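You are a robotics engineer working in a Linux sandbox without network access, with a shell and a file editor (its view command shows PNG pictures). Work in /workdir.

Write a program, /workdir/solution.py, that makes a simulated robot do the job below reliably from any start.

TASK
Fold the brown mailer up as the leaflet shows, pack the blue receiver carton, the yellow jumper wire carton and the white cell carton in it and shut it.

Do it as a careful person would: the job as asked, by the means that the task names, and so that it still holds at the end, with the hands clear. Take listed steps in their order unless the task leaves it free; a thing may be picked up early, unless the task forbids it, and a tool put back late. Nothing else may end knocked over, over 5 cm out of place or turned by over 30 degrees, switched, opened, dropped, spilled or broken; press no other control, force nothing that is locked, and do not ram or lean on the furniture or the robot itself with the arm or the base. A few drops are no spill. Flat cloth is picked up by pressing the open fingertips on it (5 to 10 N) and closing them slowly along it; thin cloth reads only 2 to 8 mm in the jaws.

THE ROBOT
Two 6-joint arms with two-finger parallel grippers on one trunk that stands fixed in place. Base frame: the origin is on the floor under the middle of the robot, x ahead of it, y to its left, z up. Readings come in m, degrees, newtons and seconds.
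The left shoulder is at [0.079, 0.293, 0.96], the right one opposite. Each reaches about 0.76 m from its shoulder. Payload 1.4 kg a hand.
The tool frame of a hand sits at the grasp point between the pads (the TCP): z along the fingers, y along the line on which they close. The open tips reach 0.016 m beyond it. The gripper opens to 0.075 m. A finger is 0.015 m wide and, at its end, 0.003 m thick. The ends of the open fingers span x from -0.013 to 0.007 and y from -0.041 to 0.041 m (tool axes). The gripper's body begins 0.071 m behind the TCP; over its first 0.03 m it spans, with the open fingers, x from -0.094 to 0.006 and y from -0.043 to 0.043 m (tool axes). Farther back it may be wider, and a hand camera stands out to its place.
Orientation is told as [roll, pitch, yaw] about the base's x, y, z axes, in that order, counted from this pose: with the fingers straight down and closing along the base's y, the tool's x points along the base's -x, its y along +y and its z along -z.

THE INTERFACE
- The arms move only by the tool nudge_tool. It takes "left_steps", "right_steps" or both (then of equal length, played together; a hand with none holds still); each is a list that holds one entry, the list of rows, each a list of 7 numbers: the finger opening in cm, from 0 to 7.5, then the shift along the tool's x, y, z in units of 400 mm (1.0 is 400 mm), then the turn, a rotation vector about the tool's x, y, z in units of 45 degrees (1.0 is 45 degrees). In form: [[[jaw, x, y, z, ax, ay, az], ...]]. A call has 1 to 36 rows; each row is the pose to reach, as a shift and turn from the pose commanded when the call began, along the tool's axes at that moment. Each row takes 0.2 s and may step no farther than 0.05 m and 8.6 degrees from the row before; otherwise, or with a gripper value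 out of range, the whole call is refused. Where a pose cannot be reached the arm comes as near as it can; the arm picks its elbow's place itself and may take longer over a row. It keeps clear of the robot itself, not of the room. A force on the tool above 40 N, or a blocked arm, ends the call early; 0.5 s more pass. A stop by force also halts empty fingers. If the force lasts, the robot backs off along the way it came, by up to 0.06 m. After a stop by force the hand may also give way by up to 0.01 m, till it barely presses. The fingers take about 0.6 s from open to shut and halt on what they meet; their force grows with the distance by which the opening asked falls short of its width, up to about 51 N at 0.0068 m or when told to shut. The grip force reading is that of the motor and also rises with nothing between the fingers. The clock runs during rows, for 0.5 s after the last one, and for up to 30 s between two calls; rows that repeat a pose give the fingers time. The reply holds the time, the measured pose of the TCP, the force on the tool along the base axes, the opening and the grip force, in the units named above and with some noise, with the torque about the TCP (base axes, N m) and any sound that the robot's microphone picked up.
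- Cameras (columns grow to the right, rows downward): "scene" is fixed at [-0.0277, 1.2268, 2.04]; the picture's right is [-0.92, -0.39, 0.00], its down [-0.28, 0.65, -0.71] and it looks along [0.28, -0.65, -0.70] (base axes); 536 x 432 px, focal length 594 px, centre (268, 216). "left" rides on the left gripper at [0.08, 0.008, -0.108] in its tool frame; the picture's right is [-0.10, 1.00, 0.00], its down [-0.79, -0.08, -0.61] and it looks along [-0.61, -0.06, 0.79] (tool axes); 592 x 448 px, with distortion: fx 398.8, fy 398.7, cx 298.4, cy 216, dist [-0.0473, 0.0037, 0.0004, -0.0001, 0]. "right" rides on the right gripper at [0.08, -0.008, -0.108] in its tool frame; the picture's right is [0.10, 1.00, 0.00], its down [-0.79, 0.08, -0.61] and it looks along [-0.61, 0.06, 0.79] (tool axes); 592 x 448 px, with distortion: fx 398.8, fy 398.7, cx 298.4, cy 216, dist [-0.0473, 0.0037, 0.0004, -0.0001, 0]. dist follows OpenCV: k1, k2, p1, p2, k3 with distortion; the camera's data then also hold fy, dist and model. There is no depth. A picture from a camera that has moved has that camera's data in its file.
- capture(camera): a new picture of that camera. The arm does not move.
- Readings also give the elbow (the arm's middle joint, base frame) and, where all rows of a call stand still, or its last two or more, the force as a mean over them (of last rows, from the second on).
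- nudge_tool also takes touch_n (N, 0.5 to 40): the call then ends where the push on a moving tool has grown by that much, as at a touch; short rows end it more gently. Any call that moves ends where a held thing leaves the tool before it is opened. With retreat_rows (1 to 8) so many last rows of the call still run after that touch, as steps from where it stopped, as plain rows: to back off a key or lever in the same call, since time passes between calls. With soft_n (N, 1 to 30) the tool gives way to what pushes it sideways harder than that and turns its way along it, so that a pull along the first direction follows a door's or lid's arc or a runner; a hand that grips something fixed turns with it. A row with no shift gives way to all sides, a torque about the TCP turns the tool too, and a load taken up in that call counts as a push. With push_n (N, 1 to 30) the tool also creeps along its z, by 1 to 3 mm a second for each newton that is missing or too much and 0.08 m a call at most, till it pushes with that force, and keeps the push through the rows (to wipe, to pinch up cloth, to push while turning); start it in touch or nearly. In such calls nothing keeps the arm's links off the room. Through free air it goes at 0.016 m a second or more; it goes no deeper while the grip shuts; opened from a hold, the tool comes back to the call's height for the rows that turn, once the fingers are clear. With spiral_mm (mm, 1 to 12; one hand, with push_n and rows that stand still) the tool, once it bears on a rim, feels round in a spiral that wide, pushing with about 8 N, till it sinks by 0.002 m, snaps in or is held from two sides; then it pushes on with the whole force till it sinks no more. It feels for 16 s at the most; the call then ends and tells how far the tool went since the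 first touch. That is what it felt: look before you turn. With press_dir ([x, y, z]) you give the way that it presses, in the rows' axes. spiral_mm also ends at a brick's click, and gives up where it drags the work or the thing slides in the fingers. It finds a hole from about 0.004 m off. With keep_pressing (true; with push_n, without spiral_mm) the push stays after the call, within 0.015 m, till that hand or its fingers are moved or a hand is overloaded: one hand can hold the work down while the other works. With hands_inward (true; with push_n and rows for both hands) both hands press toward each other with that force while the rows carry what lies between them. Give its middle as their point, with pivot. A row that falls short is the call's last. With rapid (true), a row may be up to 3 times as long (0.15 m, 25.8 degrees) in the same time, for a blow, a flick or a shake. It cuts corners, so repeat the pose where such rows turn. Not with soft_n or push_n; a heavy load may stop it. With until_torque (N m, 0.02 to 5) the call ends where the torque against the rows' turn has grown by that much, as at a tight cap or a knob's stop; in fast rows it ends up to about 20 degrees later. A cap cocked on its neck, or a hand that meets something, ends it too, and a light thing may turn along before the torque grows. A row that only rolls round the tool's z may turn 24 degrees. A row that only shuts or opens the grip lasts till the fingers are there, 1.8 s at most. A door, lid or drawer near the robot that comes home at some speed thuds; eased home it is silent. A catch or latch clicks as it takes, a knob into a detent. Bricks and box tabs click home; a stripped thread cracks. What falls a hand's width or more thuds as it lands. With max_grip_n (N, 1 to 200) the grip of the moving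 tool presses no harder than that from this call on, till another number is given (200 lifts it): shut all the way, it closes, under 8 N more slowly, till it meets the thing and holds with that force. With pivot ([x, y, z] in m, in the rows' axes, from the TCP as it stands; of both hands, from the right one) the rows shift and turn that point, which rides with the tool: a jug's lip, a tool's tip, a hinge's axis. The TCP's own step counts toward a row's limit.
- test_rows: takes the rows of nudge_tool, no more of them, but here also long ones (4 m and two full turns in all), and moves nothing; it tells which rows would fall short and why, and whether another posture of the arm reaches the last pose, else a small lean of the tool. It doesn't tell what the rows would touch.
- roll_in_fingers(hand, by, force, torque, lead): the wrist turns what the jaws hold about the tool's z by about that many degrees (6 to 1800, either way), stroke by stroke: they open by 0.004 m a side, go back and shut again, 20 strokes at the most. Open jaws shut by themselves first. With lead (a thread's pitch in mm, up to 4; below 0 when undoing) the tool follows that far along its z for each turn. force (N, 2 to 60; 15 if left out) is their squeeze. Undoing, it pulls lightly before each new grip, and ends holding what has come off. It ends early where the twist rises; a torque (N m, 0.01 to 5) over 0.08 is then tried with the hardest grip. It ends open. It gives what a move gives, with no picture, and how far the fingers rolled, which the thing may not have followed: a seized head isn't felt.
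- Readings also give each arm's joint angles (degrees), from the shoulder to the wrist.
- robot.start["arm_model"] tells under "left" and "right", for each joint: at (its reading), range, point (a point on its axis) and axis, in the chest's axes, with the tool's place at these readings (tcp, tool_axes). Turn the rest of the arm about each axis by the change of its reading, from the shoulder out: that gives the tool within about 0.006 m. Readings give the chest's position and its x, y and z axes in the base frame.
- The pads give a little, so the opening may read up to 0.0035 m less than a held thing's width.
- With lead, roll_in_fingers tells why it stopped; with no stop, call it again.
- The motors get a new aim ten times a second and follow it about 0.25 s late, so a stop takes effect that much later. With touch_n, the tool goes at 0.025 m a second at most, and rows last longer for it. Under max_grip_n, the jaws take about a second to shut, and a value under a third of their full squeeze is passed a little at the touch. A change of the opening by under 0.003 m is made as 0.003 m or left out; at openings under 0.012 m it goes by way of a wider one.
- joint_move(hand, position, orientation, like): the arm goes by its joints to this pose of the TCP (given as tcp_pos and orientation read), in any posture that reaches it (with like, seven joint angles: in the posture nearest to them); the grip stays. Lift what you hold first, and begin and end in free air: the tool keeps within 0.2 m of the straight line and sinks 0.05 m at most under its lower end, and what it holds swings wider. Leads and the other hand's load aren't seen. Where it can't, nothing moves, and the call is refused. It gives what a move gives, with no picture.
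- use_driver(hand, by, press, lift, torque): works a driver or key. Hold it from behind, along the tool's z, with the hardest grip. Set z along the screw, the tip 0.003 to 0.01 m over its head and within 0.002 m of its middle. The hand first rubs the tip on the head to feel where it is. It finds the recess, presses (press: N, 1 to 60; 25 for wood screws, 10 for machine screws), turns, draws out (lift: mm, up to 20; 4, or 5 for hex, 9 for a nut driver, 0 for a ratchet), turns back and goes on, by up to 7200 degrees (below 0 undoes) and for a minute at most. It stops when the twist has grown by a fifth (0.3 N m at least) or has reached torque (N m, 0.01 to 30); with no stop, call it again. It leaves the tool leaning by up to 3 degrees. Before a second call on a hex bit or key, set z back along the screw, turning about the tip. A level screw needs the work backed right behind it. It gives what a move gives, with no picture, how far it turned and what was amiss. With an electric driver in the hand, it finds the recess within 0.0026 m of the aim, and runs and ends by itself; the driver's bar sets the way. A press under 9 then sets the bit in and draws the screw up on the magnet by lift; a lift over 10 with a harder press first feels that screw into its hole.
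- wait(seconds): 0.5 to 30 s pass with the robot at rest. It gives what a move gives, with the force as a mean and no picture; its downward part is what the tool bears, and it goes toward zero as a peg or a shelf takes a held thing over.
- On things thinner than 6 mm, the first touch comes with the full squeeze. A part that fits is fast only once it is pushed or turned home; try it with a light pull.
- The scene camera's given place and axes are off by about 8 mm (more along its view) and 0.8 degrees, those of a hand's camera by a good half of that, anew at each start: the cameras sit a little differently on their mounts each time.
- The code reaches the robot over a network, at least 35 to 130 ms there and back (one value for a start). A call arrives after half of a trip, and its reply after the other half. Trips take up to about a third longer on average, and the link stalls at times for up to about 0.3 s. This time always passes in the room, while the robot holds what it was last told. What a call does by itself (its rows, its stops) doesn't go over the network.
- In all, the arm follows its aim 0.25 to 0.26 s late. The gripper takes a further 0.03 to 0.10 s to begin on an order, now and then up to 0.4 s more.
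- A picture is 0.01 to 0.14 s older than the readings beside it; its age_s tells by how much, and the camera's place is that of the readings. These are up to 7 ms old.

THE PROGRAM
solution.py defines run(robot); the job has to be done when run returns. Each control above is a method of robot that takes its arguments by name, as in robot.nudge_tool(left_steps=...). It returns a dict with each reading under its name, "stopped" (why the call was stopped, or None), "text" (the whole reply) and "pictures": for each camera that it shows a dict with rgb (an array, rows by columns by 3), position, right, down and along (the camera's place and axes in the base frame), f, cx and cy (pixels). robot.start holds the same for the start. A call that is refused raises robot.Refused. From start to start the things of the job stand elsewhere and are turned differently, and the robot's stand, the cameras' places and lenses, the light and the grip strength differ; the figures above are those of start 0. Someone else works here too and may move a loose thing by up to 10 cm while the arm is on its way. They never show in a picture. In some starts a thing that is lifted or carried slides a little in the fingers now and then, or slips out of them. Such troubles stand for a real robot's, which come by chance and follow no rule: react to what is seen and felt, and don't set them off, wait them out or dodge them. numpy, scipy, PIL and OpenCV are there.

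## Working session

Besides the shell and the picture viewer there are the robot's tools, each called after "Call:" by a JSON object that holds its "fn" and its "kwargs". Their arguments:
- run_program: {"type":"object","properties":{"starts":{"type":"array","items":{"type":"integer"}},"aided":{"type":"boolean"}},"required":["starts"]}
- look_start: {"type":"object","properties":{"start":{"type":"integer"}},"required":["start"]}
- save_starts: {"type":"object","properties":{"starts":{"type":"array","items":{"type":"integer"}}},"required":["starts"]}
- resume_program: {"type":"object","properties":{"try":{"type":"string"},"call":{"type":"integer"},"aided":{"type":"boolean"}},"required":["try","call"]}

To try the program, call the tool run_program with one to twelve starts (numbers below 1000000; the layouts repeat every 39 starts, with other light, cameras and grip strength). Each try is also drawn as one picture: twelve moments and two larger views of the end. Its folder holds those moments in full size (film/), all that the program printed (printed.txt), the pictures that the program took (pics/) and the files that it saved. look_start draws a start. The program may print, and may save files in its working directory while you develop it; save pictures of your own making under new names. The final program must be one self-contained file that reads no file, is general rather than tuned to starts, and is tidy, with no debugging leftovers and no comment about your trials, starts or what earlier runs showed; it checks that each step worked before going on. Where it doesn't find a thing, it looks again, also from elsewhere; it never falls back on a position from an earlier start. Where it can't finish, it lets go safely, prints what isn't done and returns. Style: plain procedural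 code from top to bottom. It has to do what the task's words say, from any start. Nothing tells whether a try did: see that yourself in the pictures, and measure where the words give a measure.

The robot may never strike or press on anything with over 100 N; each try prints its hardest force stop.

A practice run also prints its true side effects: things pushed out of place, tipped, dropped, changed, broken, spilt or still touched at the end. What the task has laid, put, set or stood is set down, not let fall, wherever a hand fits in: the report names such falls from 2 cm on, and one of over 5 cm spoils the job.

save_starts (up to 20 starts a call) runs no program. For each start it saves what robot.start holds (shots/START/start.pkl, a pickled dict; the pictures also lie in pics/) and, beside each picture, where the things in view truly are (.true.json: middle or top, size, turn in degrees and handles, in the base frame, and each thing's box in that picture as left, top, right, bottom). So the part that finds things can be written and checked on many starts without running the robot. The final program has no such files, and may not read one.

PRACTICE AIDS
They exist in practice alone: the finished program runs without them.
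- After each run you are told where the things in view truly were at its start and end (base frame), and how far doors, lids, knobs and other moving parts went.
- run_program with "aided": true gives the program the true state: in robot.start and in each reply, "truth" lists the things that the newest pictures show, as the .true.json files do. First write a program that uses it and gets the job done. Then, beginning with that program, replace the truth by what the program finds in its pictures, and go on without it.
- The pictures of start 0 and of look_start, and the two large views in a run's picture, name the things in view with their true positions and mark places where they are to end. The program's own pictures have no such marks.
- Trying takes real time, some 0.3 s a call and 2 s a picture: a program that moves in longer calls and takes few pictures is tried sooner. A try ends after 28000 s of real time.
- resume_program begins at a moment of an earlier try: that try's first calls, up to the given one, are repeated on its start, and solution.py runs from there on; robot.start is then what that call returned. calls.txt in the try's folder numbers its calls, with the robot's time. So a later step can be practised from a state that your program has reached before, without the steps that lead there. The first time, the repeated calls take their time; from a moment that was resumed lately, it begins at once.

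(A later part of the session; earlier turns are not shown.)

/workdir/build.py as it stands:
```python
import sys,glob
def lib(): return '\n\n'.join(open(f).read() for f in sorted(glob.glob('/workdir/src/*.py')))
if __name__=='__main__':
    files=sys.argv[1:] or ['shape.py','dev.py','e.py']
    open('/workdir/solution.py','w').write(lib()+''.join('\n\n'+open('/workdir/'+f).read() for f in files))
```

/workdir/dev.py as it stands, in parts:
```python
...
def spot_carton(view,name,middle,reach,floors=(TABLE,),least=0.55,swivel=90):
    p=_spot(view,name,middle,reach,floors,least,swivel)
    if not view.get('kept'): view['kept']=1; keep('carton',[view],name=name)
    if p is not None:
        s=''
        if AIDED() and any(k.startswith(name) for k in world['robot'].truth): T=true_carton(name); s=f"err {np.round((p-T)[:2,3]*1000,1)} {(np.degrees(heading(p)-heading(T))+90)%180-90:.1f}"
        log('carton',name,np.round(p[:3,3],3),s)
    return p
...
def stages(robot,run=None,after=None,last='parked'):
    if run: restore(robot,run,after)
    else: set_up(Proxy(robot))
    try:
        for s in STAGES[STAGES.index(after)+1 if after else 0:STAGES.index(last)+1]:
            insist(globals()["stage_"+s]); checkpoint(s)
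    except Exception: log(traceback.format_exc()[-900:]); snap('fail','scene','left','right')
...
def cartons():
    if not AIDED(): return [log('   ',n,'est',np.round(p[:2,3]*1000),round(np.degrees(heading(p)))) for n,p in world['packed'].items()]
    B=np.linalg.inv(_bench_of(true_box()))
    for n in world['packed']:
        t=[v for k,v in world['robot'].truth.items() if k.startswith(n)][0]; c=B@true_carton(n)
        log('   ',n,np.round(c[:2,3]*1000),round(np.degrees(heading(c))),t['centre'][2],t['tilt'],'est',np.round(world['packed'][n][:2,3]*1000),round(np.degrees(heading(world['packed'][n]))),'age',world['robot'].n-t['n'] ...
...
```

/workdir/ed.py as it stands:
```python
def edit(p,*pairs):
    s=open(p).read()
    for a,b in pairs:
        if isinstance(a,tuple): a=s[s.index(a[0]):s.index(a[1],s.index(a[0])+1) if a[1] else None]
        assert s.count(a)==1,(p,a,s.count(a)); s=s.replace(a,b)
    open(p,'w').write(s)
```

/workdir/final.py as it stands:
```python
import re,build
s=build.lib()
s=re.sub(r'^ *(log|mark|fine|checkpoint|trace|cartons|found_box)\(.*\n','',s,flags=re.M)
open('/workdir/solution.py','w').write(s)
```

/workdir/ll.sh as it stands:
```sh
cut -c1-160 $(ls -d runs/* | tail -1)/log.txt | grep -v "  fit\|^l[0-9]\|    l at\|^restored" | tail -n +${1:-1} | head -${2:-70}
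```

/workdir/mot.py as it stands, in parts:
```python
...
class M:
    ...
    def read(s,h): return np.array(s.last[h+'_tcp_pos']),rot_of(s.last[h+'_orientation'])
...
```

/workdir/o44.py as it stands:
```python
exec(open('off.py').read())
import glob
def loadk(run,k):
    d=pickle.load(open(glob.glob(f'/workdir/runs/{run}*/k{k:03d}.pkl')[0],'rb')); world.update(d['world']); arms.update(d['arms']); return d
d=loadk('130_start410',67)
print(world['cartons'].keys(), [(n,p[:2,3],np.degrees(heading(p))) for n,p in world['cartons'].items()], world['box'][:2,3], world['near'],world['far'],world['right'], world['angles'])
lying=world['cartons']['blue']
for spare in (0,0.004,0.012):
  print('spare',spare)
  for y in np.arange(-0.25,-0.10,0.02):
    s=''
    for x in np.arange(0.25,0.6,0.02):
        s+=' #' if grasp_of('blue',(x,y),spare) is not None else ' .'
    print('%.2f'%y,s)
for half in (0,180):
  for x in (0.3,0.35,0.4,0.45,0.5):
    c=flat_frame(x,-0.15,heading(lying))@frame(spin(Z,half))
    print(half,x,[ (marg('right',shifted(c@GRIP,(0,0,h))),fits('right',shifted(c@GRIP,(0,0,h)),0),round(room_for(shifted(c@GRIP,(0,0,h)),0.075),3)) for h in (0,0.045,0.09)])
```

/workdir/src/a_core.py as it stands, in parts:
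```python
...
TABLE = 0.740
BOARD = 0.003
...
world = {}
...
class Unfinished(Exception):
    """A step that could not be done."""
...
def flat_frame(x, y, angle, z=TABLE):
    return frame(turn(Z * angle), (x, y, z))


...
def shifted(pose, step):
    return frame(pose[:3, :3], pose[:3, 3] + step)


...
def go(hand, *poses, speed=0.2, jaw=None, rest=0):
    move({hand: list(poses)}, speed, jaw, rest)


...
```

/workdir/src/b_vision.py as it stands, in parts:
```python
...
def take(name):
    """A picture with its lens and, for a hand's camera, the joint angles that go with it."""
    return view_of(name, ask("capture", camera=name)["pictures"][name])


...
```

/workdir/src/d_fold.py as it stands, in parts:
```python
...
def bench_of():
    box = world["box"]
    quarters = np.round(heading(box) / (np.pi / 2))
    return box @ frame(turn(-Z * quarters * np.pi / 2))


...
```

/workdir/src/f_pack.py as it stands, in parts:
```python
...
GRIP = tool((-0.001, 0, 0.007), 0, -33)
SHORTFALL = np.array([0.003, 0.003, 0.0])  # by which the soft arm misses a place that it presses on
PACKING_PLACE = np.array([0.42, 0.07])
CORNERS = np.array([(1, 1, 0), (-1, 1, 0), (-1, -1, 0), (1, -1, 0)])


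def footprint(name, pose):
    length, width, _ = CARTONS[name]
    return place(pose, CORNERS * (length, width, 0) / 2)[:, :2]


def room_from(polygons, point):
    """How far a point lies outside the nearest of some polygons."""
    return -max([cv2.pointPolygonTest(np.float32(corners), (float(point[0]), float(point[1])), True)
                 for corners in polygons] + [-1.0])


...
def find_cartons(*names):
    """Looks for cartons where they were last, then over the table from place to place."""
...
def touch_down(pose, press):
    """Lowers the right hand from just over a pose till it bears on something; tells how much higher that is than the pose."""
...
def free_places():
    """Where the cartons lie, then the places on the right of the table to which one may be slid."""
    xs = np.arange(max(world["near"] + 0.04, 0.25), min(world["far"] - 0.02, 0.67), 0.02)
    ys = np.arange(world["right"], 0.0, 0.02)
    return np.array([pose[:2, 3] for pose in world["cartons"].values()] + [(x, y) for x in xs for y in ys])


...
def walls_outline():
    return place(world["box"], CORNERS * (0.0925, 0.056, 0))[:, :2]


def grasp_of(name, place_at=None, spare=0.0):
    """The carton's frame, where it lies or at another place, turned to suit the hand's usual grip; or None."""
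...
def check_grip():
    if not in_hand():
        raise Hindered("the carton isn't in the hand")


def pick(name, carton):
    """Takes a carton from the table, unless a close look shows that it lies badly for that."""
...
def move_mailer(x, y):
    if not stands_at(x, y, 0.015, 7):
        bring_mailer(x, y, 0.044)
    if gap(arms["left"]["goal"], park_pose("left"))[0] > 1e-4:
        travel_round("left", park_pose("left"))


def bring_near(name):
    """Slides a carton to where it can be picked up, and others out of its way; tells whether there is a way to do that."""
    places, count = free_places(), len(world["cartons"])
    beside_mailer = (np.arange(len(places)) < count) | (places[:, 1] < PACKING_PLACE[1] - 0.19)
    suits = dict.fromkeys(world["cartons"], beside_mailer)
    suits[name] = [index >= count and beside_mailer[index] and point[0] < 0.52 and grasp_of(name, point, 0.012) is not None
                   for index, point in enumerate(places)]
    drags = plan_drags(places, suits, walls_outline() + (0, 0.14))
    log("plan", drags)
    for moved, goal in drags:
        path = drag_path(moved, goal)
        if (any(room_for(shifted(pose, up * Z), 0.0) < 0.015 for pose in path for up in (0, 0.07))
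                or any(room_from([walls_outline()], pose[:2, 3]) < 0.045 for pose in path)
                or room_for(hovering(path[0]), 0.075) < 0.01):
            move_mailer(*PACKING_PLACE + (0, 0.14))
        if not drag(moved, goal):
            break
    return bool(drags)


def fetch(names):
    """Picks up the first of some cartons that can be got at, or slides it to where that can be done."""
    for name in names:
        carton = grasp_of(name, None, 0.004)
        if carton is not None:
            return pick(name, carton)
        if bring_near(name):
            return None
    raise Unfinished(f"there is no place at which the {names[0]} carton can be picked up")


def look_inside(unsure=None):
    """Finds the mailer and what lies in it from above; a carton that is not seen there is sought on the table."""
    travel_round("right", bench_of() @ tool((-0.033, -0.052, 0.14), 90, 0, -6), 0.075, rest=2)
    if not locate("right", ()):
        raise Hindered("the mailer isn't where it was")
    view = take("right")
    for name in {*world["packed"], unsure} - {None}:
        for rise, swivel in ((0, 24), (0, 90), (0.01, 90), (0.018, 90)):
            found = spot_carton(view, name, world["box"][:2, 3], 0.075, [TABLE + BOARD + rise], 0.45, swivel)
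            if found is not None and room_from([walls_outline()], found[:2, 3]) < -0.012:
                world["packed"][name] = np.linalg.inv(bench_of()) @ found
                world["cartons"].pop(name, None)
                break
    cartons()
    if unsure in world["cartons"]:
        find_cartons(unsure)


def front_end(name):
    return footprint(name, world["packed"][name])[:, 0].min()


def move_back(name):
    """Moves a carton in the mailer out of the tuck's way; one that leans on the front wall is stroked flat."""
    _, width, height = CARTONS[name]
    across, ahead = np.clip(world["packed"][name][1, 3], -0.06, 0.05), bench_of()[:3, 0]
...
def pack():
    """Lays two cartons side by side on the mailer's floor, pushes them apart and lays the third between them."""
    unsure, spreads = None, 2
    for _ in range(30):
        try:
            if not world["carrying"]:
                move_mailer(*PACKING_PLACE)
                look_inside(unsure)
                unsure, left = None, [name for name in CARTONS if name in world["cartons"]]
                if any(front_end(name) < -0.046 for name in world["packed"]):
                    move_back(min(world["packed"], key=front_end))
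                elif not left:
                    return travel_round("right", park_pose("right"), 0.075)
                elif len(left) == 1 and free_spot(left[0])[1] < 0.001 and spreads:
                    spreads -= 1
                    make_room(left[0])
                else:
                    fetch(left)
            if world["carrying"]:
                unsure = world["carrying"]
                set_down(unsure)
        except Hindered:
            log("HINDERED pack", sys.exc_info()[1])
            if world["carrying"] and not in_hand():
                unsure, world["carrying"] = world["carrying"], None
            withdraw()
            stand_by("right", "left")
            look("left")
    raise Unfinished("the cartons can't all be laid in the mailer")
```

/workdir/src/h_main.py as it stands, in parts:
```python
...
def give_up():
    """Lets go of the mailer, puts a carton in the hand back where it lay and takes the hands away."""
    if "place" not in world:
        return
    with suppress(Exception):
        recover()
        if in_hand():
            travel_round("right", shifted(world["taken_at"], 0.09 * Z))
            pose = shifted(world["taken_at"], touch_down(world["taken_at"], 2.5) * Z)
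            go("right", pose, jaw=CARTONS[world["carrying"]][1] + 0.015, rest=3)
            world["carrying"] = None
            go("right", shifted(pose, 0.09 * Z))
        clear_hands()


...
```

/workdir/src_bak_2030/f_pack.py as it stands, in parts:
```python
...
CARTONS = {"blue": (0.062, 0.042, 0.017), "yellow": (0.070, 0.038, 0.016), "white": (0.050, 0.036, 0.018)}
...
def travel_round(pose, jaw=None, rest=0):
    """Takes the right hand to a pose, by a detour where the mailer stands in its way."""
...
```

```bash
cd /workdir && ./ll.sh 1 50; cat o45.txt | cut -c1-200
```

```text
hold r at [-39.4 -94.3  63.8] goal [-35. -93.  66.] dq [-0.1  6.9  3.8  7.1  6.  -1.6] F [0.7, -0.4, 20.8]
look l   err [ 1.5 -1.1] -0.1 moved [ 1. -2.]
   lid 4 tuck 58 fw 90 near [ 18. 192.] far [ 64. 198.] f 0.0 lag 5.3
   lid 8 tuck 64 fw 90 near [  4. 184.] far [ 54. 190.] f 0.3 lag 3.9
   lid 12 tuck 75 fw 90 near [ -7. 171.] far [ 46. 179.] f 0.4 lag 1.9
   lid 14 tuck 87 fw 90 near [-11. 160.] far [ 38. 168.] f 0.6 lag 5.0
   lid 17 tuck 100 fw 90 near [-12. 148.] far [ 34. 158.] f 0.5 lag 10.9
   lid 24 tuck 108 fw 90 near [-19. 135.] far [ 24. 143.] f 0.5 lag 7.6
   lid 28 tuck 112 fw 90 near [-24. 124.] far [ 18. 134.] f 0.5 lag 6.8
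   lid 34 tuck 118 fw 90 near [-28. 112.] far [ 13. 126.] f 0.7 lag 5.3
   lid 40 tuck 119 fw 90 near [-31. 103.] far [  8. 120.] f 0.9 lag 5.3
   lid 46 tuck 120 fw 90 near [-34.  94.] far [  4. 114.] f 1.1 lag 4.5
   lid 51 tuck 121 fw 90 near [-36.  86.] far [  2. 109.] f 1.4 lag 3.5
   lid 54 tuck 124 fw 90 near [-35.  78.] far [  3. 102.] f 1.6 lag 3.7
   lid 67 tuck 109 fw 90 near [-48.  69.] far [-9. 92.] f 4.5 lag -7.5
   lid 71 tuck 103 fw 90 near [-54.  65.] far [-11.  87.] f 3.9 lag -9.3
   lid 73 tuck 102 fw 90 near [-62.  66.] far [-11.  85.] f 3.2 lag -7.0
   lid 74 tuck 102 fw 90 near [-67.  70.] far [-9. 84.] f 2.5 lag -4.1
   lid 74 tuck 102 fw 90 near [-66.  74.] far [-7. 83.] f 2.0 lag -0.4
   lid 80 tuck 98 fw 90 near [-65.  76.] far [-5. 77.] f 1.9 lag 0.2
pressed bw=91 fw=89 liw=90 llwg=89 lwt=89 ld=91 riw=98 rlwg=95 row=90 rwt=82 tf=88 | [0.442, 0.148, 0.741] -89.0 t0
look l  lid=96/91 tuck=83/88 err [ 1.3 -2.7] 0.0 moved [ 1. -1.]
120_start391/k048.pkl packed  uns b | b 0.85* 0.85* 0.74* 0.54* | y 0.00  0.00  0.00  0.00  | w 0.22  0.22  0.54* 0.50*
120_start391/k052.pkl packed b uns b | b 0.85* 0.85* 0.74* 0.55* | y 0.00  0.00  0.00  0.00  | w 0.22  0.22  0.52* 0.50*
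120_start391/k056.pkl packed b uns y | b 0.84* 0.84* 0.73* 0.53* | y 0.76* 0.76* 0.66* 0.50* | w 0.22  0.22  0.39* 0.45*
120_start391/k058.pkl packed by uns y | b 0.85* 0.85* 0.76* 0.60* | y 0.75* 0.75* 0.63* 0.47* | w 0.44* 0.44* 0.52* 0.58*
120_start391/k064.pkl packed by uns y | b 0.85* 0.85* 0.77* 0.61* | y 0.76* 0.76* 0.63* 0.48* | w 0.40* 0.40* 0.52* 0.58*
120_start391/k068.pkl packed by uns y | b 0.85* 0.85* 0.77* 0.56* | y 0.74* 0.74* 0.57* 0.42* | w 0.95* 0.95* 0.92* 0.78*
120_start392/k049.pkl packed  uns b | b 0.86* 0.86* 0.75* 0.53* | y 0.00  0.00  0.00  0.00  | w 0.47* 0.57* 0.54* 0.53*
120_start392/k053.pkl packed b uns b | b 0.85* 0.85* 0.75* 0.53* | y 0.77* 0.77* 0.66* 0.48* | w 0.44* 0.58* 0.58* 0.54*
120_start392/k055.pkl packed by uns b | b 0.86* 0.86* 0.76* 0.57* | y 0.76* 0.76* 0.45* 0.54* | w 0.54* 0.54* 0.55* 0.59*
120_start392/k059.pkl packed by uns b | b 0.86* 0.86* 0.75* 0.49* | y 0.77* 0.77* 0.68* 0.35* | w 0.97* 0.97* 0.95* 0.84*
120_start393/k040.pkl packed  uns b | b 0.86* 0.86* 0.78* 0.62* | y 0.00  0.00  0.00  0.00  | w 0.24  0.30  0.31  0.34 
120_start393/k044.pkl packed b uns y | b 0.85* 0.85* 0.79* 0.62* | y 0.75* 0.75* 0.68* 0.46* | w 0.26  0.26  0.31  0.29 
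120_start393/k046.pkl packed by uns y | b 0.85* 0.85* 0.80* 0.66* | y 0.74* 0.74* 0.45* 0.54* | w 0.25  0.29  0.31  0.33 
120_start393/k050.pkl packed by uns y | b 0.85* 0.85* 0.80* 0.65* | y 0.76* 0.76* 0.51* 0.53* | w 0.97* 0.97* 0.94* 0.83*
120_start394/k041.pkl packed  uns b | b 0.85* 0.85* 0.71* 0.50* | y 0.00  0.00  0.00  0.00  | w 0.24  0.35* 0.33  0.27 
120_start394/k047.pkl packed b uns b | b 0.85* 0.85* 0.72* 0.50* | y 0.00  0.00  0.00  0.00  | w 0.39  0.39  0.44  0.45 
120_start394/k051.pkl packed b uns y | b 0.84* 0.84* 0.69* 0.49* | y 0.77* 0.77* 0.65* 0.47* | w 0.31  0.31  0.33  0.42 
120_start394/k053.pkl packed by uns y | b 0.86* 0.86* 0.75* 0.54* | y 0.77* 0.77* 0.62* 0.51* | w 0.28  0.27  0.31  0.41 
120_start394/k057.pkl packed by uns y | b 0.86* 0.86* 0.76* 0.51* | y 0.79* 0.79* 0.66* 0.49* | w 0.96* 0.96* 0.93* 0.80*
120_start395/k041.pkl packed  uns b | b 0.87* 0.87* 0.80* 0.63* | y 0.00  0.00  0.00  0.00  | w 0.48* 0.48* 0.39* 0.35*
120_start395/k045.pkl packed b uns b | b 0.86* 0.86* 0.79* 0.62* | y 0.76* 0.76* 0.68* 0.45* | w 0.26  0.26  0.27  0.27 
120_start395/k047.pkl packed by uns b | b 0.86* 0.86* 0.82* 0.66* | y 0.76* 0.76* 0.46* 0.57* | w 0.27  0.27  0.28  0.25 
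120_start395/k051.pkl packed by uns y | b 0.86* 0.86* 0.82* 0.68* | y 0.77* 0.77* 0.72* 0.52* | w 0.96* 0.96* 0.95* 0.87*
120_start397/k044.pkl packed  uns b | b 0.85* 0.85* 0.74* 0.55* | y 0.00  0.00  0.00  0.00  | w 0.18  0.27  0.25  0.28 
120_start397/k050.pkl packed b uns b | b 0.85* 0.85* 0.75* 0.56* | y 0.00  0.00  0.00  0.00  | w 0.00  0.25  0.25  0.27 
120_start397/k054.pkl packed b uns y | b 0.84* 0.84* 0.74* 0.55* | y 0.78* 0.78* 0.66* 0.49* | w 0.16  0.25  0.26  0.27 
120_start397/k056.pkl packed by uns y | b 0.83* 0.83* 0.73* 0.57* | y 0.77* 0.77* 0.39* 0.53* | w 0.18  0.24  0.27  0.27 
120_start397/k060.pkl packed by uns y | b 0.85* 0.85* 0.77* 0.58* | y 0.78* 0.78* 0.38* 0.53* | w 0.17  0.25  0.26  0.27 
120_start397/k064.pkl packed by uns w | b 0.74* 0.74* 0.63* 0.50* | y 0.79* 0.79* 0.69* 0.55* | w 0.97* 0.97* 0.96* 0.88*
120_start398/k053.pkl packed  uns b | b 0.85* 0.85* 0.75* 0.53* | y 0.00  0.00  0.00  0.00  | w 0.24  0.24  0.28  0.27 
120_start398/k057.pkl packed b uns b | b 0.84* 0.84* 0.74* 0.52* | y 0.76* 0.76* 0.65* 0.47* | w 0.25  0.26  0.29  0.27 
120_start398/k059.pkl packed by uns b | b 0.86* 0.86* 0.78* 0.60* | y 0.76* 0.76* 0.61* 0.45* | w 0.29  0.29  0.29  0.27 
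120_start398/k063.pkl packed by uns b | b 0.86* 0.86* 0.80* 0.61* | y 0.76* 0.76* 0.43* 0.44* | w 0.23  0.24  0.27  0.28 
120_start398/k067.pkl packed by uns b | b 0.85* 0.85* 0.79* 0.60* | y 0.79* 0.79* 0.68* 0.49* | w 0.97* 0.97* 0.96* 0.87*
120_start399/k048.pkl packed  uns b | b 0.85* 0.85* 0.77* 0.59* | y 0.00  0.00  0.00  0.00  | w 0.25  0.29  0.30  0.33 
120_start399/k056.pkl packed b uns b | b 0.85* 0.85* 0.76* 0.57* | y 0.00  0.00  0.00  0.00  | w 0.24  0.24  0.29  0.30 
120_start399/k060.pkl packed b uns b | b 0.85* 0.85* 0.75* 0.57* | y 0.73* 0.73* 0.63* 0.39* | w 0.25  0.27  0.29  0.35 
120_start399/k062.pkl packed by uns b | b 0.86* 0.86* 0.78* 0.62* | y 0.72* 0.72* 0.50* 0.57* | w 0.23  0.29  0.28  0.25 
120_start399/k066.pkl packed by uns b | b 0.85* 0.85* 0.74* 0.52* | y 0.75* 0.75* 0.67* 0.39* | w 0.97* 0.97* 0.94* 0.85*
120_start400/k042.pkl packed  uns b | b 0.86* 0.86* 0.76* 0.55* | y 0.00  0.00  0.00  0.00  | w 0.42* 0.37* 0.43* 0.48*
120_start400/k050.pkl packed b uns b | b 0.85* 0.85* 0.76* 0.55* | y 0.00  0.00  0.00  0.00  | w 0.41* 0.41* 0.41* 0.48*
120_start400/k054.pkl packed b uns b | b 0.85* 0.85* 0.75* 0.54* | y 0.00  0.00  0.00  0.00  | w 0.41* 0.41* 0.46* 0.39*
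120_start400/k058.pkl packed b uns b | b 0.85* 0.85* 0.74* 0.54* | y 0.77* 0.77* 0.68* 0.47* | w 0.22  0.48* 0.45* 0.42*
120_start400/k060.pkl packed by uns b | b 0.85* 0.85* 0.76* 0.58* | y 0.76* 0.76* 0.48* 0.57* | w 0.45* 0.45* 0.56* 0.63*
120_start400/k064.pkl packed by uns b | b 0.85* 0.85* 0.76* 0.59* | y 0.76* 0.76* 0.49* 0.56* | w 0.52* 0.52* 0.62* 0.63*
120_start400/k068.pkl packed by uns b | b 0.85* 0.85* 0.78* 0.60* | y 0.78* 0.78* 0.55* 0.48* | w 0.96* 0.96* 0.92* 0.80*
120_start401/k049.pkl packed  uns b | b 0.85* 0.85* 0.72* 0.49* | y 0.00  0.00  0.00  0.00  | w 0.40* 0.55* 0.62* 0.50*
```

```bash
cd /workdir && python3 - <<'EOF'
from ed import edit
edit('src/f_pack.py',
('''def look_inside(unsure=None):
''','''def spot_inside(view, name, least):
    """Notes a carton as packed if a picture shows it in the mailer, on the floor or on others; tells whether it does."""
    for rise, swivel in ((0, 24), (0, 90), (0.01, 90), (0.018, 90)):
        found = spot_carton(view, name, world["box"][:2, 3], 0.075, [TABLE + BOARD + rise], least, swivel)
        if found is not None and room_from([walls_outline()], found[:2, 3]) < -0.012:
            world["packed"][name] = np.linalg.inv(bench_of()) @ found
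            world["cartons"].pop(name, None)
            return True
    return False


def look_inside(unsure=None):
'''),
('''        for rise, swivel in ((0, 24), (0, 90), (0.01, 90), (0.018, 90)):
            found = spot_carton(view, name, world["box"][:2, 3], 0.075, [TABLE + BOARD + rise], 0.45, swivel)
            if found is not None and room_from([walls_outline()], found[:2, 3]) < -0.012:
                world["packed"][name] = np.linalg.inv(bench_of()) @ found
                world["cartons"].pop(name, None)
                break
    cartons()
    if unsure in world["cartons"]:
        find_cartons(unsure)
''','''        spot_inside(view, name, 0.75 if name == "white" else 0.45)
    cartons()
    if unsure in world["cartons"]:
        try:
            find_cartons(unsure)
        except Unfinished:
            if not spot_inside(view, unsure, 0.55):
                raise
'''),
('''def fetch(names):
    """Picks up the first of some cartons that can be got at, or slides it to where that can be done."""
    for name in names:
        carton = grasp_of(name, None, 0.004)
        if carton is not None:
            return pick(name, carton)
        if bring_near(name):
            return None
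    raise Unfinished(f"there is no place at which the {names[0]} carton can be picked up")
''','''def fetch(names):
    """Picks up the first of some cartons that can be got at, or slides it to where that can be done; tells whether either could."""
    for name in names:
        carton = grasp_of(name, None, 0.004)
        if carton is not None:
            pick(name, carton)
        if carton is not None or bring_near(name):
            return True
    return False


def lay_down(pose):
    """Sets the carton in the hand on the table, with the hand in this pose."""
    travel_round("right", shifted(pose, 0.09 * Z))
    check_grip()
    pose = shifted(pose, touch_down(pose, 2.5) * Z)
    name, world["carrying"] = world["carrying"], None
    go("right", pose, jaw=CARTONS[name][1] + 0.015, rest=3)
    go("right", shifted(pose, 0.09 * Z))


def turn_carton(names):
    """Moves the mailer out of the hand's way, takes a carton and lays it down again, turned so that it is easy to take."""
    move_mailer(*ASIDE)
    for _ in range(4):
        if world["carrying"] or not fetch(names):
            break
    name = world["carrying"]
    if not name:
        raise Unfinished(f"there is no place at which the {names[0]} carton can be picked up")
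    others = [footprint(*item) for item in world["cartons"].items() if item[0] != name]
    spot = min(free_places(), key=lambda point: np.linalg.norm(point - (0.42, -0.15)) + (room_from(others, point) < 0.05))
    world["cartons"][name] = flat_frame(*spot, np.radians(30))
    lay_down(world["cartons"][name] @ GRIP)
    find_cartons(name)
'''),
('''                else:
                    fetch(left)
''','''                elif not fetch(left):
                    turn_carton(left)
'''),
('''PACKING_PLACE = np.array([0.42, 0.07])
''','''PACKING_PLACE = np.array([0.42, 0.07])
ASIDE = np.array([0.42, 0.21])
'''),
('''walls_outline() + (0, 0.14))''','''walls_outline() + ASIDE - world["box"][:2, 3])'''),
('''move_mailer(*PACKING_PLACE + (0, 0.14))''','''move_mailer(*ASIDE)'''),
)
edit('src/h_main.py',('''            travel_round("right", shifted(world["taken_at"], 0.09 * Z))
            pose = shifted(world["taken_at"], touch_down(world["taken_at"], 2.5) * Z)
            go("right", pose, jaw=CARTONS[world["carrying"]][1] + 0.015, rest=3)
            world["carrying"] = None
            go("right", shifted(pose, 0.09 * Z))
''','''            lay_down(world["taken_at"])
'''))
EOF
cat > o46.py <<'EOF'
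exec(open('o44.py').read().split("print(world")[0])
for (x,y) in ((0.42,-0.15),(0.42,-0.13),(0.46,-0.15),(0.5,-0.15),(0.36,-0.15)):
    s=''
    for h in range(-90,90,10):
        world['cartons']['blue']=flat_frame(x,y,np.radians(h))
        s+=' %d%s'%(h,'#' if grasp_of('blue',None,0.012) is not None else '+' if grasp_of('blue',None,0.004) is not None else '.')
    print(x,y,s)
EOF
python3 o46.py; grep -v "^120" o45.txt | tail; awk '{print}' o45.txt | wc -l; grep CK runs/130_start410/log.txt
```

```text
0.42 -0.15  -90# -80# -70# -60+ -50. -40+ -30# -20# -10# 0# 10# 20# 30# 40# 50# 60# 70# 80#
0.42 -0.13  -90# -80# -70+ -60. -50. -40. -30+ -20+ -10. 0+ 10+ 20# 30# 40# 50# 60# 70# 80#
0.46 -0.15  -90# -80# -70# -60. -50. -40. -30+ -20+ -10+ 0# 10+ 20+ 30+ 40# 50# 60# 70# 80#
0.5 -0.15  -90# -80# -70+ -60. -50. -40. -30. -20. -10+ 0# 10# 20# 30+ 40+ 50# 60# 70# 80#
0.36 -0.15  -90# -80# -70# -60# -50# -40# -30# -20+ -10+ 0+ 10+ 20+ 30# 40# 50# 60# 70# 80#
130_start404/k054.pkl packed  uns b | b 0.85* 0.85* 0.74* 0.50* | y 0.00  0.00  0.00  0.00  | w 0.43* 0.43* 0.38  0.39*
130_start404/k060.pkl packed b uns b | b 0.85* 0.85* 0.72* 0.49* | y 0.00  0.00  0.00  0.00  | w 0.40* 0.40* 0.40* 0.46 
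130_start404/k064.pkl packed b uns y | b 0.84* 0.84* 0.70* 0.49* | y 0.75* 0.75* 0.64* 0.46* | w 0.24  0.30  0.33  0.46 
130_start404/k066.pkl packed by uns y | b 0.85* 0.85* 0.67* 0.52* | y 0.73* 0.73* 0.49* 0.50* | w 0.47* 0.47* 0.46* 0.45*
130_start404/k068.pkl packed by uns y | b 0.85* 0.85* 0.66* 0.51* | y 0.77* 0.77* 0.62* 0.41* | w 0.44* 0.44* 0.31* 0.42*
130_start404/k070.pkl packed by uns y | b 0.85* 0.85* 0.69* 0.49* | y 0.77* 0.77* 0.60* 0.56* | w 0.51* 0.51* 0.48* 0.56*
64
CK found 39
CK placed 113
CK back 154
CK front 188
CK ears+ 265
CK lifted+ 290
CK astride+ 324
CK right 338
CK ears- 394
CK lifted- 407
CK astride- 432
CK left 446
```

```bash
cd /workdir && python3 - <<'EOF'
from ed import edit
edit('src/f_pack.py',
('''    spot = min(free_places(), key=lambda point: np.linalg.norm(point - (0.42, -0.15)) + (room_from(others, point) < 0.05))
    world["cartons"][name] = flat_frame(*spot, np.radians(30))
''','''    spots = [point for point in free_places() if point[1] < PACKING_PLACE[1] - 0.19]
    spot = min(spots, key=lambda point: np.linalg.norm(point - (0.42, -0.15)) + (room_from(others, point) < 0.05))
    world["cartons"][name] = flat_frame(*spot, np.radians(55))
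'''))
EOF
cat > e.py <<'EOF'
def run(robot): stages(robot,'130','left','packed')
EOF
python3 build.py
```

```text
(no output)
```

Call:
{"fn": "resume_program", "kwargs": {"try": "130_start410", "call": 446, "aided": true}}

```text
start 410: the program ran to its end; ended at 2129 s after 537 calls; force stops 0; side effects: none; picture: runs/136_start410/film.png
truly, at the start (base frame, m): brown mailer middle [0.449, 0.19, 0.741], turned -66.0 degrees; blue receiver carton middle [0.443, -0.068, 0.748], turned -128.0 degrees; brown mailer inside top [0.453, 0.192, 0.743], turned -66.0 degrees; yellow jumper wire carton middle [0.573, -0.125, 0.748], turned 29.0 degrees; white cell carton middle [0.711, -0.025, 0.749], turned -67.0 degrees; steel parts dish middle [0.18, -0.62, 0.781], turned 180.0 degrees; brown mailer left front ear middle [0.327, 0.258, 0.741], turned to -0.0 degrees (shut 90.0, open 0.0); brown mailer front wall middle [0.371, 0.156, 0.741], turned to 0.0 degrees (shut 90.0, open 0.0); brown mailer left outer wall middle [0.399, 0.302, 0.741], turned to -0.0 degrees (shut 90.0, open 0.0); brown mailer left wall top middle [0.385, 0.334, 0.741], turned to 0.0 degrees (shut 90.0, open 0.0); brown mailer right front ear middle [0.418, 0.055, 0.741], turned to -0.0 degrees (shut 90.0, open 0.0); brown mailer left inner wall middle [0.371, 0.365, 0.741], turned to 0.0 degrees (shut 90.0, open 0.0); brown mailer left back ear middle [0.48, 0.326, 0.741], turned to 0.0 degrees (shut 90.0, open 0.0); brown mailer right outer wall middle [0.499, 0.079, 0.741], turned to -0.0 degrees (shut 90.0, open 0.0); brown mailer back wall middle [0.527, 0.225, 0.741], turned to -0.0 degrees (shut 90.0, open 0.0); brown mailer right wall top middle [0.513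, 0.047, 0.741], turned to 0.0 degrees (shut 90.0, open 0.0)
truly, at the end (base frame, m): brown mailer middle [0.416, 0.069, 0.741], turned -91.0 degrees; blue receiver carton middle [0.417, 0.07, 0.751], turned -89.0 degrees; brown mailer inside top [0.42, 0.069, 0.743], turned -91.0 degrees; yellow jumper wire carton middle [0.414, 0.12, 0.751], turned -86.0 degrees; white cell carton middle [0.418, 0.023, 0.752], turned -87.0 degrees; brown mailer left wall top middle [0.417, 0.156, 0.805], turned to 88.2 degrees (shut 90.0, open 0.0); wing nut middle [0.18, -0.602, 0.784], turned 180.0 degrees; brown mailer left lid wing middle [0.472, 0.171, 0.857], turned to 0.0 degrees (shut 90.0, open 0.0); brown mailer left outer wall middle [0.417, 0.16, 0.773], turned to 89.6 degrees (shut 90.0, open 0.0); brown mailer left inner wall middle [0.417, 0.153, 0.774], turned to 91.2 degrees (shut 90.0, open 0.0); steel parts dish middle [0.18, -0.62, 0.781], turned 180.0 degrees; nut middle [0.16, -0.64, 0.778], turned -140.0 degrees; brown mailer front wall middle [0.362, 0.069, 0.773], turned to 89.4 degrees (shut 90.0, open 0.0); brown mailer tuck flap middle [0.472, 0.068, 0.937], turned to 0.4 degrees (shut 90.0, open 0.0); brown mailer lid middle [0.471, 0.068, 0.857], turned to -0.5 degrees (shut 90.0, open 0.0); top left desk drawer middle [0.051, -0.406, 0.618], slid to 0.0 (shut 0.0, open 0.33)
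truly, parts that move: brown mailer left front ear turns from 90 (shut) to 0 (open) degrees: -0 at the start, -7.8 to 148.7 on the way, 89.5 at the end; brown mailer front wall turns from 90 (shut) to 0 (open) degrees: 0 at the start, 0 to 138.7 on the way, 89.4 at the end; brown mailer left outer wall turns from 90 (shut) to 0 (open) degrees: -0 at the start, -0 to 90.4 on the way, 89.6 at the end; brown mailer left wall top turns from 90 (shut) to 0 (open) degrees: 0 at the start, -0.1 to 98.6 on the way, 88.2 at the end; brown mailer right front ear turns from 90 (shut) to 0 (open) degrees: -0 at the start, -7.8 to 154.2 on the way, 89.5 at the end; brown mailer left inner wall turns from 90 (shut) to 0 (open) degrees: 0 at the start, -0.1 to 109.7 on the way, 91.2 at the end; brown mailer left back ear turns from 90 (shut) to 0 (open) degrees: 0 at the start, -27.9 to 150.2 on the way, 89.5 at the end; brown mailer right outer wall turns from 90 (shut) to 0 (open) degrees: -0 at the start, -0 to 90.5 on the way, 89.6 at the end
```

```bash
cd /workdir; grep -v "  fit\|  carton" runs/136_start410/log.txt | cut -c1-170 | tail -32; python3 final.py; python3 lint.py; wc -l solution.py; cp solution.py final_v2.py; rm -rf src_bak_0750; cp -r src src_bak_0750
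```

```text
    white [  4. -29.] 0 0.752 0 est [  4. -31.] 0 age 0
look r   err [-2.2 -0.7] 0.2 moved [ 0. -0.]
carton yellow [0.415 0.117 0.743] err [-1.9 -2.1] -0.5
carton white [0.42  0.025 0.743] err [-1.6 -3.3] 0.5
    yellow [-2. 50.] 5 0.751 0 est [-1. 48.] 4 age 0
    white [  3. -41.] 0 0.752 0 est [  4. -44.] 0 age 0
plan []
look l   err [ 0.1 -0.9] -0.2 moved [-1. -2.]
carton blue [ 0.54  -0.134  0.734] err [ 0.8 -8.7] 0.5
touch -1.3
picked blue 0.0413
touch -3.6
carton blue [ 0.41  -0.161  0.74 ] err [-7.3 -6.1] -0.5
look l   err [ 3.9 -1.2] -0.1 moved [ 5. -1.]
look r   err [-1.5 -0.8] 0.1 moved [-5.  1.]
carton yellow [0.418 0.119 0.743] err [-0.6 -1.7] -0.5
carton white [0.423 0.026 0.743] err [-0.8 -3.4] 0.5
    yellow [-3. 49.] 5 0.751 0 est [-2. 49.] 4 age 0
    white [  3. -41.] 0 0.752 0 est [  4. -44.] 0 age 0
carton blue [ 0.416 -0.154  0.734] err [-1.7  0.3] -0.5
touch -1.9
picked blue 0.0411
    r at [ 5.2  1.2 13.3] goal [ 5.   0.  11.2] dq [-0.4  1.5  1.1 -1.5  0.9  0.7] F [0.6, 1.2, 2.0]
down bw=90 fw=89 liw=91 low=90 lwt=88 rbe=90 riw=92 row=90 rwt=87 | [0.416, 0.068, 0.741] -91.0 t0
look r   err [-1.7 -0.8] 0.1 moved [-0.  0.]
carton yellow [0.417 0.12  0.743] err [-0.8 -2. ] -0.5
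carton blue [0.421 0.07  0.743] err [-0.7 -2.5] 0.5
carton white [0.422 0.023 0.743] err [-1.1 -2.5] -0.5
    yellow [-3. 51.] 5 0.751 0 est [-2. 50.] 4 age 0
    white [  3. -46.] 4 0.752 0 est [  3. -47.] 3 age 0
    blue [1. 1.] 2 0.751 0 est [ 2. -0.] 2 age 0
CK packed 983
unused top []
dups []
long [(1952, 132)]
[(2298, '            print(f"Stopped: {trouble}. Not done: " + "; ".join(name for name, _ in JOB[number:]) + ".")'), (2300, '    print("The mailer is folded, packed and shut.")')]
2300 solution.py
```

```bash
cd /workdir && python3 - <<'EOF'
from ed import edit
edit('src/f_pack.py',('''"""Picks up the first of some cartons that can be got at, or slides it to where that can be done; tells whether either could."""''','''"""Picks up the first of some cartons that can be got at, or slides it within reach; tells whether there was one."""'''))
EOF
python3 final.py; python3 lint.py; cp solution.py final_v2.py
```

```text
unused top []
dups []
long []
[(2298, '            print(f"Stopped: {trouble}. Not done: " + "; ".join(name for name, _ in JOB[number:]) + ".")'), (2300, '    print("The mailer is folded, packed and shut.")')]
```

Call:
{"fn": "run_program", "kwargs": {"starts": [415,416,417,418,419,420,421,422,423,424,425,426]}}

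```text
start 415: the program ran to its end; ended at 1944 s after 875 calls; force stops 0; side effects: none; picture: runs/137_start415/film.png
truly, at the start (base frame, m): brown mailer middle [0.307, 0.201, 0.741], turned -85.0 degrees; blue receiver carton middle [0.212, -0.044, 0.748], turned -110.0 degrees; brown mailer inside top [0.311, 0.201, 0.743], turned -85.0 degrees; yellow jumper wire carton middle [0.466, -0.095, 0.748], turned -65.0 degrees; white cell carton middle [0.333, -0.093, 0.749], turned 0.0 degrees; brown mailer right inner wall middle [0.324, 0.01, 0.741], turned to 0.0 degrees (shut 90.0, open 0.0); brown mailer right wall top middle [0.321, 0.044, 0.741], turned to 0.0 degrees (shut 90.0, open 0.0); brown mailer back wall middle [0.392, 0.208, 0.741], turned to -0.0 degrees (shut 90.0, open 0.0); brown mailer left outer wall middle [0.296, 0.323, 0.741], turned to -0.0 degrees (shut 90.0, open 0.0); brown mailer right outer wall middle [0.318, 0.079, 0.741], turned to -0.0 degrees (shut 90.0, open 0.0); brown mailer front wall middle [0.222, 0.193, 0.741], turned to 0.0 degrees (shut 90.0, open 0.0); brown mailer left back ear middle [0.381, 0.319, 0.741], turned to 0.0 degrees (shut 90.0, open 0.0); brown mailer left wall top middle [0.293, 0.357, 0.741], turned to 0.0 degrees (shut 90.0, open 0.0); brown mailer left front ear middle [0.213, 0.304, 0.741], turned to -0.0 degrees (shut 90.0, open 0.0); brown mailer right front ear middle [0.233, 0.083, 0.741], turned to -0.0 degrees (shut 90.0, open 0.0); brown mailer right back ear middle [0.4, 0.097, 0.741], turned to 0.0 degrees (shut 90.0, open 0.0)
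truly, at the end (base frame, m): brown mailer middle [0.436, 0.15, 0.741], turned -86.0 degrees; brown mailer left wall top middle [0.431, 0.238, 0.804], turned to 92.0 degrees (shut 90.0, open 0.0); brown mailer left outer wall middle [0.431, 0.241, 0.773], turned to 89.6 degrees (shut 90.0, open 0.0); brown mailer left lid wing middle [0.433, 0.229, 0.779], turned to 92.3 degrees (shut 90.0, open 0.0); brown mailer front wall middle [0.382, 0.147, 0.773], turned to 89.4 degrees (shut 90.0, open 0.0); brown mailer tuck flap middle [0.385, 0.147, 0.772], turned to 88.2 degrees (shut 90.0, open 0.0); brown mailer lid middle [0.437, 0.15, 0.802], turned to 91.3 degrees (shut 90.0, open 0.0); brown mailer back wall middle [0.49, 0.154, 0.773], turned to 91.0 degrees (shut 90.0, open 0.0); brown mailer right wall top middle [0.442, 0.063, 0.805], turned to 81.0 degrees (shut 90.0, open 0.0); brown mailer right inner wall middle [0.442, 0.067, 0.775], turned to 98.3 degrees (shut 90.0, open 0.0); brown mailer right outer wall middle [0.442, 0.06, 0.773], turned to 89.6 degrees (shut 90.0, open 0.0)
truly, parts that move: brown mailer right inner wall turns from 90 (shut) to 0 (open) degrees: 0 at the start, 0 to 108.6 on the way, 98.3 at the end; brown mailer right wall top turns from 90 (shut) to 0 (open) degrees: 0 at the start, 0 to 98.6 on the way, 81 at the end; brown mailer back wall turns from 90 (shut) to 0 (open) degrees: -0 at the start, -0 to 149.4 on the way, 91 at the end; brown mailer left outer wall turns from 90 (shut) to 0 (open) degrees: -0 at the start, -0 to 90.4 on the way, 89.6 at the end; brown mailer right outer wall turns from 90 (shut) to 0 (open) degrees: -0 at the start, -0 to 90.4 on the way, 89.6 at the end; brown mailer front wall turns from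 90 (shut) to 0 (open) degrees: 0 at the start, 0 to 137.8 on the way, 89.4 at the end; brown mailer left back ear turns from 90 (shut) to 0 (open) degrees: 0 at the start, -38.3 to 150.7 on the way, 89.5 at the end; brown mailer left wall top turns from 90 (shut) to 0 (open) degrees: 0 at the start, 0 to 98.5 on the way, 92 at the end
The mailer is folded, packed and shut.

start 416: the program ran to its end; ended at 1888 s after 853 calls; force stops 0; side effects: none; picture: runs/137_start416/film.png
truly, at the start (base frame, m): brown mailer middle [0.362, 0.183, 0.741], turned -62.0 degrees; blue receiver carton middle [0.549, -0.139, 0.748], turned -88.0 degrees; brown mailer inside top [0.366, 0.185, 0.743], turned -62.0 degrees; yellow jumper wire carton middle [0.331, -0.04, 0.748], turned 100.0 degrees; white cell carton middle [0.395, -0.124, 0.749], turned 104.0 degrees; brown mailer front wall middle [0.287, 0.143, 0.741], turned to 0.0 degrees (shut 90.0, open 0.0); brown mailer back wall middle [0.437, 0.224, 0.741], turned to -0.0 degrees (shut 90.0, open 0.0); brown mailer left outer wall middle [0.304, 0.291, 0.741], turned to -0.0 degrees (shut 90.0, open 0.0); brown mailer left front ear middle [0.235, 0.241, 0.741], turned to -0.0 degrees (shut 90.0, open 0.0); brown mailer left back ear middle [0.383, 0.321, 0.741], turned to 0.0 degrees (shut 90.0, open 0.0); brown mailer right outer wall middle [0.42, 0.075, 0.741], turned to -0.0 degrees (shut 90.0, open 0.0); brown mailer left wall top middle [0.287, 0.322, 0.741], turned to 0.0 degrees (shut 90.0, open 0.0); brown mailer right front ear middle [0.341, 0.045, 0.741], turned to -0.0 degrees (shut 90.0, open 0.0); brown mailer right back ear middle [0.489, 0.125, 0.741], turned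 to 0.0 degrees (shut 90.0, open 0.0); brown mailer right wall top middle [0.437, 0.045, 0.741], turned to 0.0 degrees (shut 90.0, open 0.0); brown mailer left inner wall middle [0.271, 0.352, 0.741], turned to 0.0 degrees (shut 90.0, open 0.0)
truly, at the end (base frame, m): brown mailer middle [0.439, 0.151, 0.741], turned -87.0 degrees; brown mailer left wall top middle [0.434, 0.239, 0.804], turned to 91.6 degrees (shut 90.0, open 0.0); brown mailer left outer wall middle [0.434, 0.242, 0.773], turned to 89.6 degrees (shut 90.0, open 0.0); brown mailer left lid wing middle [0.436, 0.23, 0.779], turned to 91.1 degrees (shut 90.0, open 0.0); brown mailer front wall middle [0.385, 0.149, 0.773], turned to 89.4 degrees (shut 90.0, open 0.0); brown mailer tuck flap middle [0.388, 0.149, 0.772], turned to 88.2 degrees (shut 90.0, open 0.0); brown mailer lid middle [0.439, 0.151, 0.802], turned to 91.4 degrees (shut 90.0, open 0.0); brown mailer back wall middle [0.492, 0.154, 0.773], turned to 91.0 degrees (shut 90.0, open 0.0); brown mailer right wall top middle [0.443, 0.064, 0.805], turned to 85.5 degrees (shut 90.0, open 0.0); brown mailer right inner wall middle [0.443, 0.068, 0.774], turned to 93.8 degrees (shut 90.0, open 0.0); brown mailer right outer wall middle [0.443, 0.061, 0.773], turned to 89.6 degrees (shut 90.0, open 0.0)
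truly, parts that move: brown mailer front wall turns from 90 (shut) to 0 (open) degrees: 0 at the start, 0 to 137.7 on the way, 89.4 at the end; brown mailer back wall turns from 90 (shut) to 0 (open) degrees: -0 at the start, -0 to 149.5 on the way, 91 at the end; brown mailer left outer wall turns from 90 (shut) to 0 (open) degrees: -0 at the start, -0 to 90.4 on the way, 89.6 at the end; brown mailer left front ear turns from 90 (shut) to 0 (open) degrees: -0 at the start, -5.8 to 145.9 on the way, 89.5 at the end; brown mailer left back ear turns from 90 (shut) to 0 (open) degrees: 0 at the start, -38.9 to 148 on the way, 89.5 at the end; brown mailer right outer wall turns from 90 (shut) to 0 (open) degrees: -0 at the start, -0 to 90.4 on the way, 89.6 at the end; brown mailer left wall top turns from 90 (shut) to 0 (open) degrees: 0 at the start, 0 to 98.8 on the way, 91.6 at the end; brown mailer right front ear turns from 90 (shut) to 0 (open) degrees: -0 at the start, -1.1 to 149.8 on the way, 89.5 at the end
The mailer is folded, packed and shut.

start 417: the program ran to its end; ended at 1678 s after 737 calls; force stops 0; side effects: none; picture: runs/137_start417/film.png
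truly, at the start (base frame, m): brown mailer middle [0.393, 0.112, 0.741], turned -105.0 degrees; blue receiver carton middle [0.307, -0.191, 0.748], turned 139.0 degrees; brown mailer inside top [0.397, 0.111, 0.743], turned -105.0 degrees; yellow jumper wire carton middle [0.616, -0.177, 0.748], turned 140.0 degrees; white cell carton middle [0.508, -0.129, 0.749], turned 57.0 degrees; brown mailer front wall middle [0.311, 0.134, 0.741], turned to 0.0 degrees (shut 90.0, open 0.0); brown mailer right front ear middle [0.283, 0.026, 0.741], turned to -0.0 degrees (shut 90.0, open 0.0); brown mailer left front ear middle [0.34, 0.241, 0.741], turned to -0.0 degrees (shut 90.0, open 0.0); brown mailer right outer wall middle [0.362, -0.007, 0.741], turned to -0.0 degrees (shut 90.0, open 0.0); brown mailer left outer wall middle [0.425, 0.23, 0.741], turned to -0.0 degrees (shut 90.0, open 0.0); brown mailer right wall top middle [0.353, -0.04, 0.741], turned to 0.0 degrees (shut 90.0, open 0.0); brown mailer back wall middle [0.476, 0.09, 0.741], turned to -0.0 degrees (shut 90.0, open 0.0); brown mailer left wall top middle [0.433, 0.264, 0.741], turned to 0.0 degrees (shut 90.0, open 0.0); brown mailer right back ear middle [0.446, -0.017, 0.741], turned to 0.0 degrees (shut 90.0, open 0.0); brown mailer right inner wall middle [0.344, -0.073, 0.741], turned to 0.0 degrees (shut 90.0, open 0.0); brown mailer left back ear middle [0.503, 0.198, 0.741], turned to 0.0 degrees (shut 90.0, open 0.0)
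truly, at the end (base frame, m): brown mailer middle [0.436, 0.152, 0.741], turned -86.0 degrees; brown mailer left wall top middle [0.43, 0.239, 0.805], turned to 86.1 degrees (shut 90.0, open 0.0); brown mailer left outer wall middle [0.43, 0.242, 0.773], turned to 89.6 degrees (shut 90.0, open 0.0); brown mailer left lid wing middle [0.432, 0.231, 0.779], turned to 90.4 degrees (shut 90.0, open 0.0); brown mailer left inner wall middle [0.431, 0.235, 0.774], turned to 93.2 degrees (shut 90.0, open 0.0); brown mailer front wall middle [0.382, 0.148, 0.773], turned to 89.4 degrees (shut 90.0, open 0.0); brown mailer tuck flap middle [0.385, 0.148, 0.772], turned to 88.2 degrees (shut 90.0, open 0.0); brown mailer lid middle [0.437, 0.152, 0.802], turned to 91.4 degrees (shut 90.0, open 0.0); brown mailer back wall middle [0.49, 0.155, 0.773], turned to 91.0 degrees (shut 90.0, open 0.0); brown mailer right wall top middle [0.442, 0.064, 0.805], turned to 80.4 degrees (shut 90.0, open 0.0); brown mailer right inner wall middle [0.442, 0.068, 0.775], turned to 98.8 degrees (shut 90.0, open 0.0); brown mailer right outer wall middle [0.443, 0.061, 0.773], turned to 89.6 degrees (shut 90.0, open 0.0); top left desk drawer middle [0.001, -0.506, 0.618], slid to 0.0 (shut 0.0, open 0.33)
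truly, parts that move: brown mailer front wall turns from 90 (shut) to 0 (open) degrees: 0 at the start, 0 to 138.1 on the way, 89.4 at the end; brown mailer right front ear turns from 90 (shut) to 0 (open) degrees: -0 at the start, -6.6 to 148.6 on the way, 89.5 at the end; brown mailer left front ear turns from 90 (shut) to 0 (open) degrees: -0 at the start, -6.6 to 147.8 on the way, 89.5 at the end; brown mailer right outer wall turns from 90 (shut) to 0 (open) degrees: -0 at the start, -0 to 90.4 on the way, 89.6 at the end; brown mailer left outer wall turns from 90 (shut) to 0 (open) degrees: -0 at the start, -0 to 90.4 on the way, 89.6 at the end; brown mailer right wall top turns from 90 (shut) to 0 (open) degrees: 0 at the start, -0.1 to 98.2 on the way, 80.4 at the end; brown mailer back wall turns from 90 (shut) to 0 (open) degrees: -0 at the start, -0 to 147.1 on the way, 91 at the end; brown mailer left wall top turns from 90 (shut) to 0 (open) degrees: 0 at the start, 0 to 98.6 on the way, 86.1 at the end
The mailer is folded, packed and shut.

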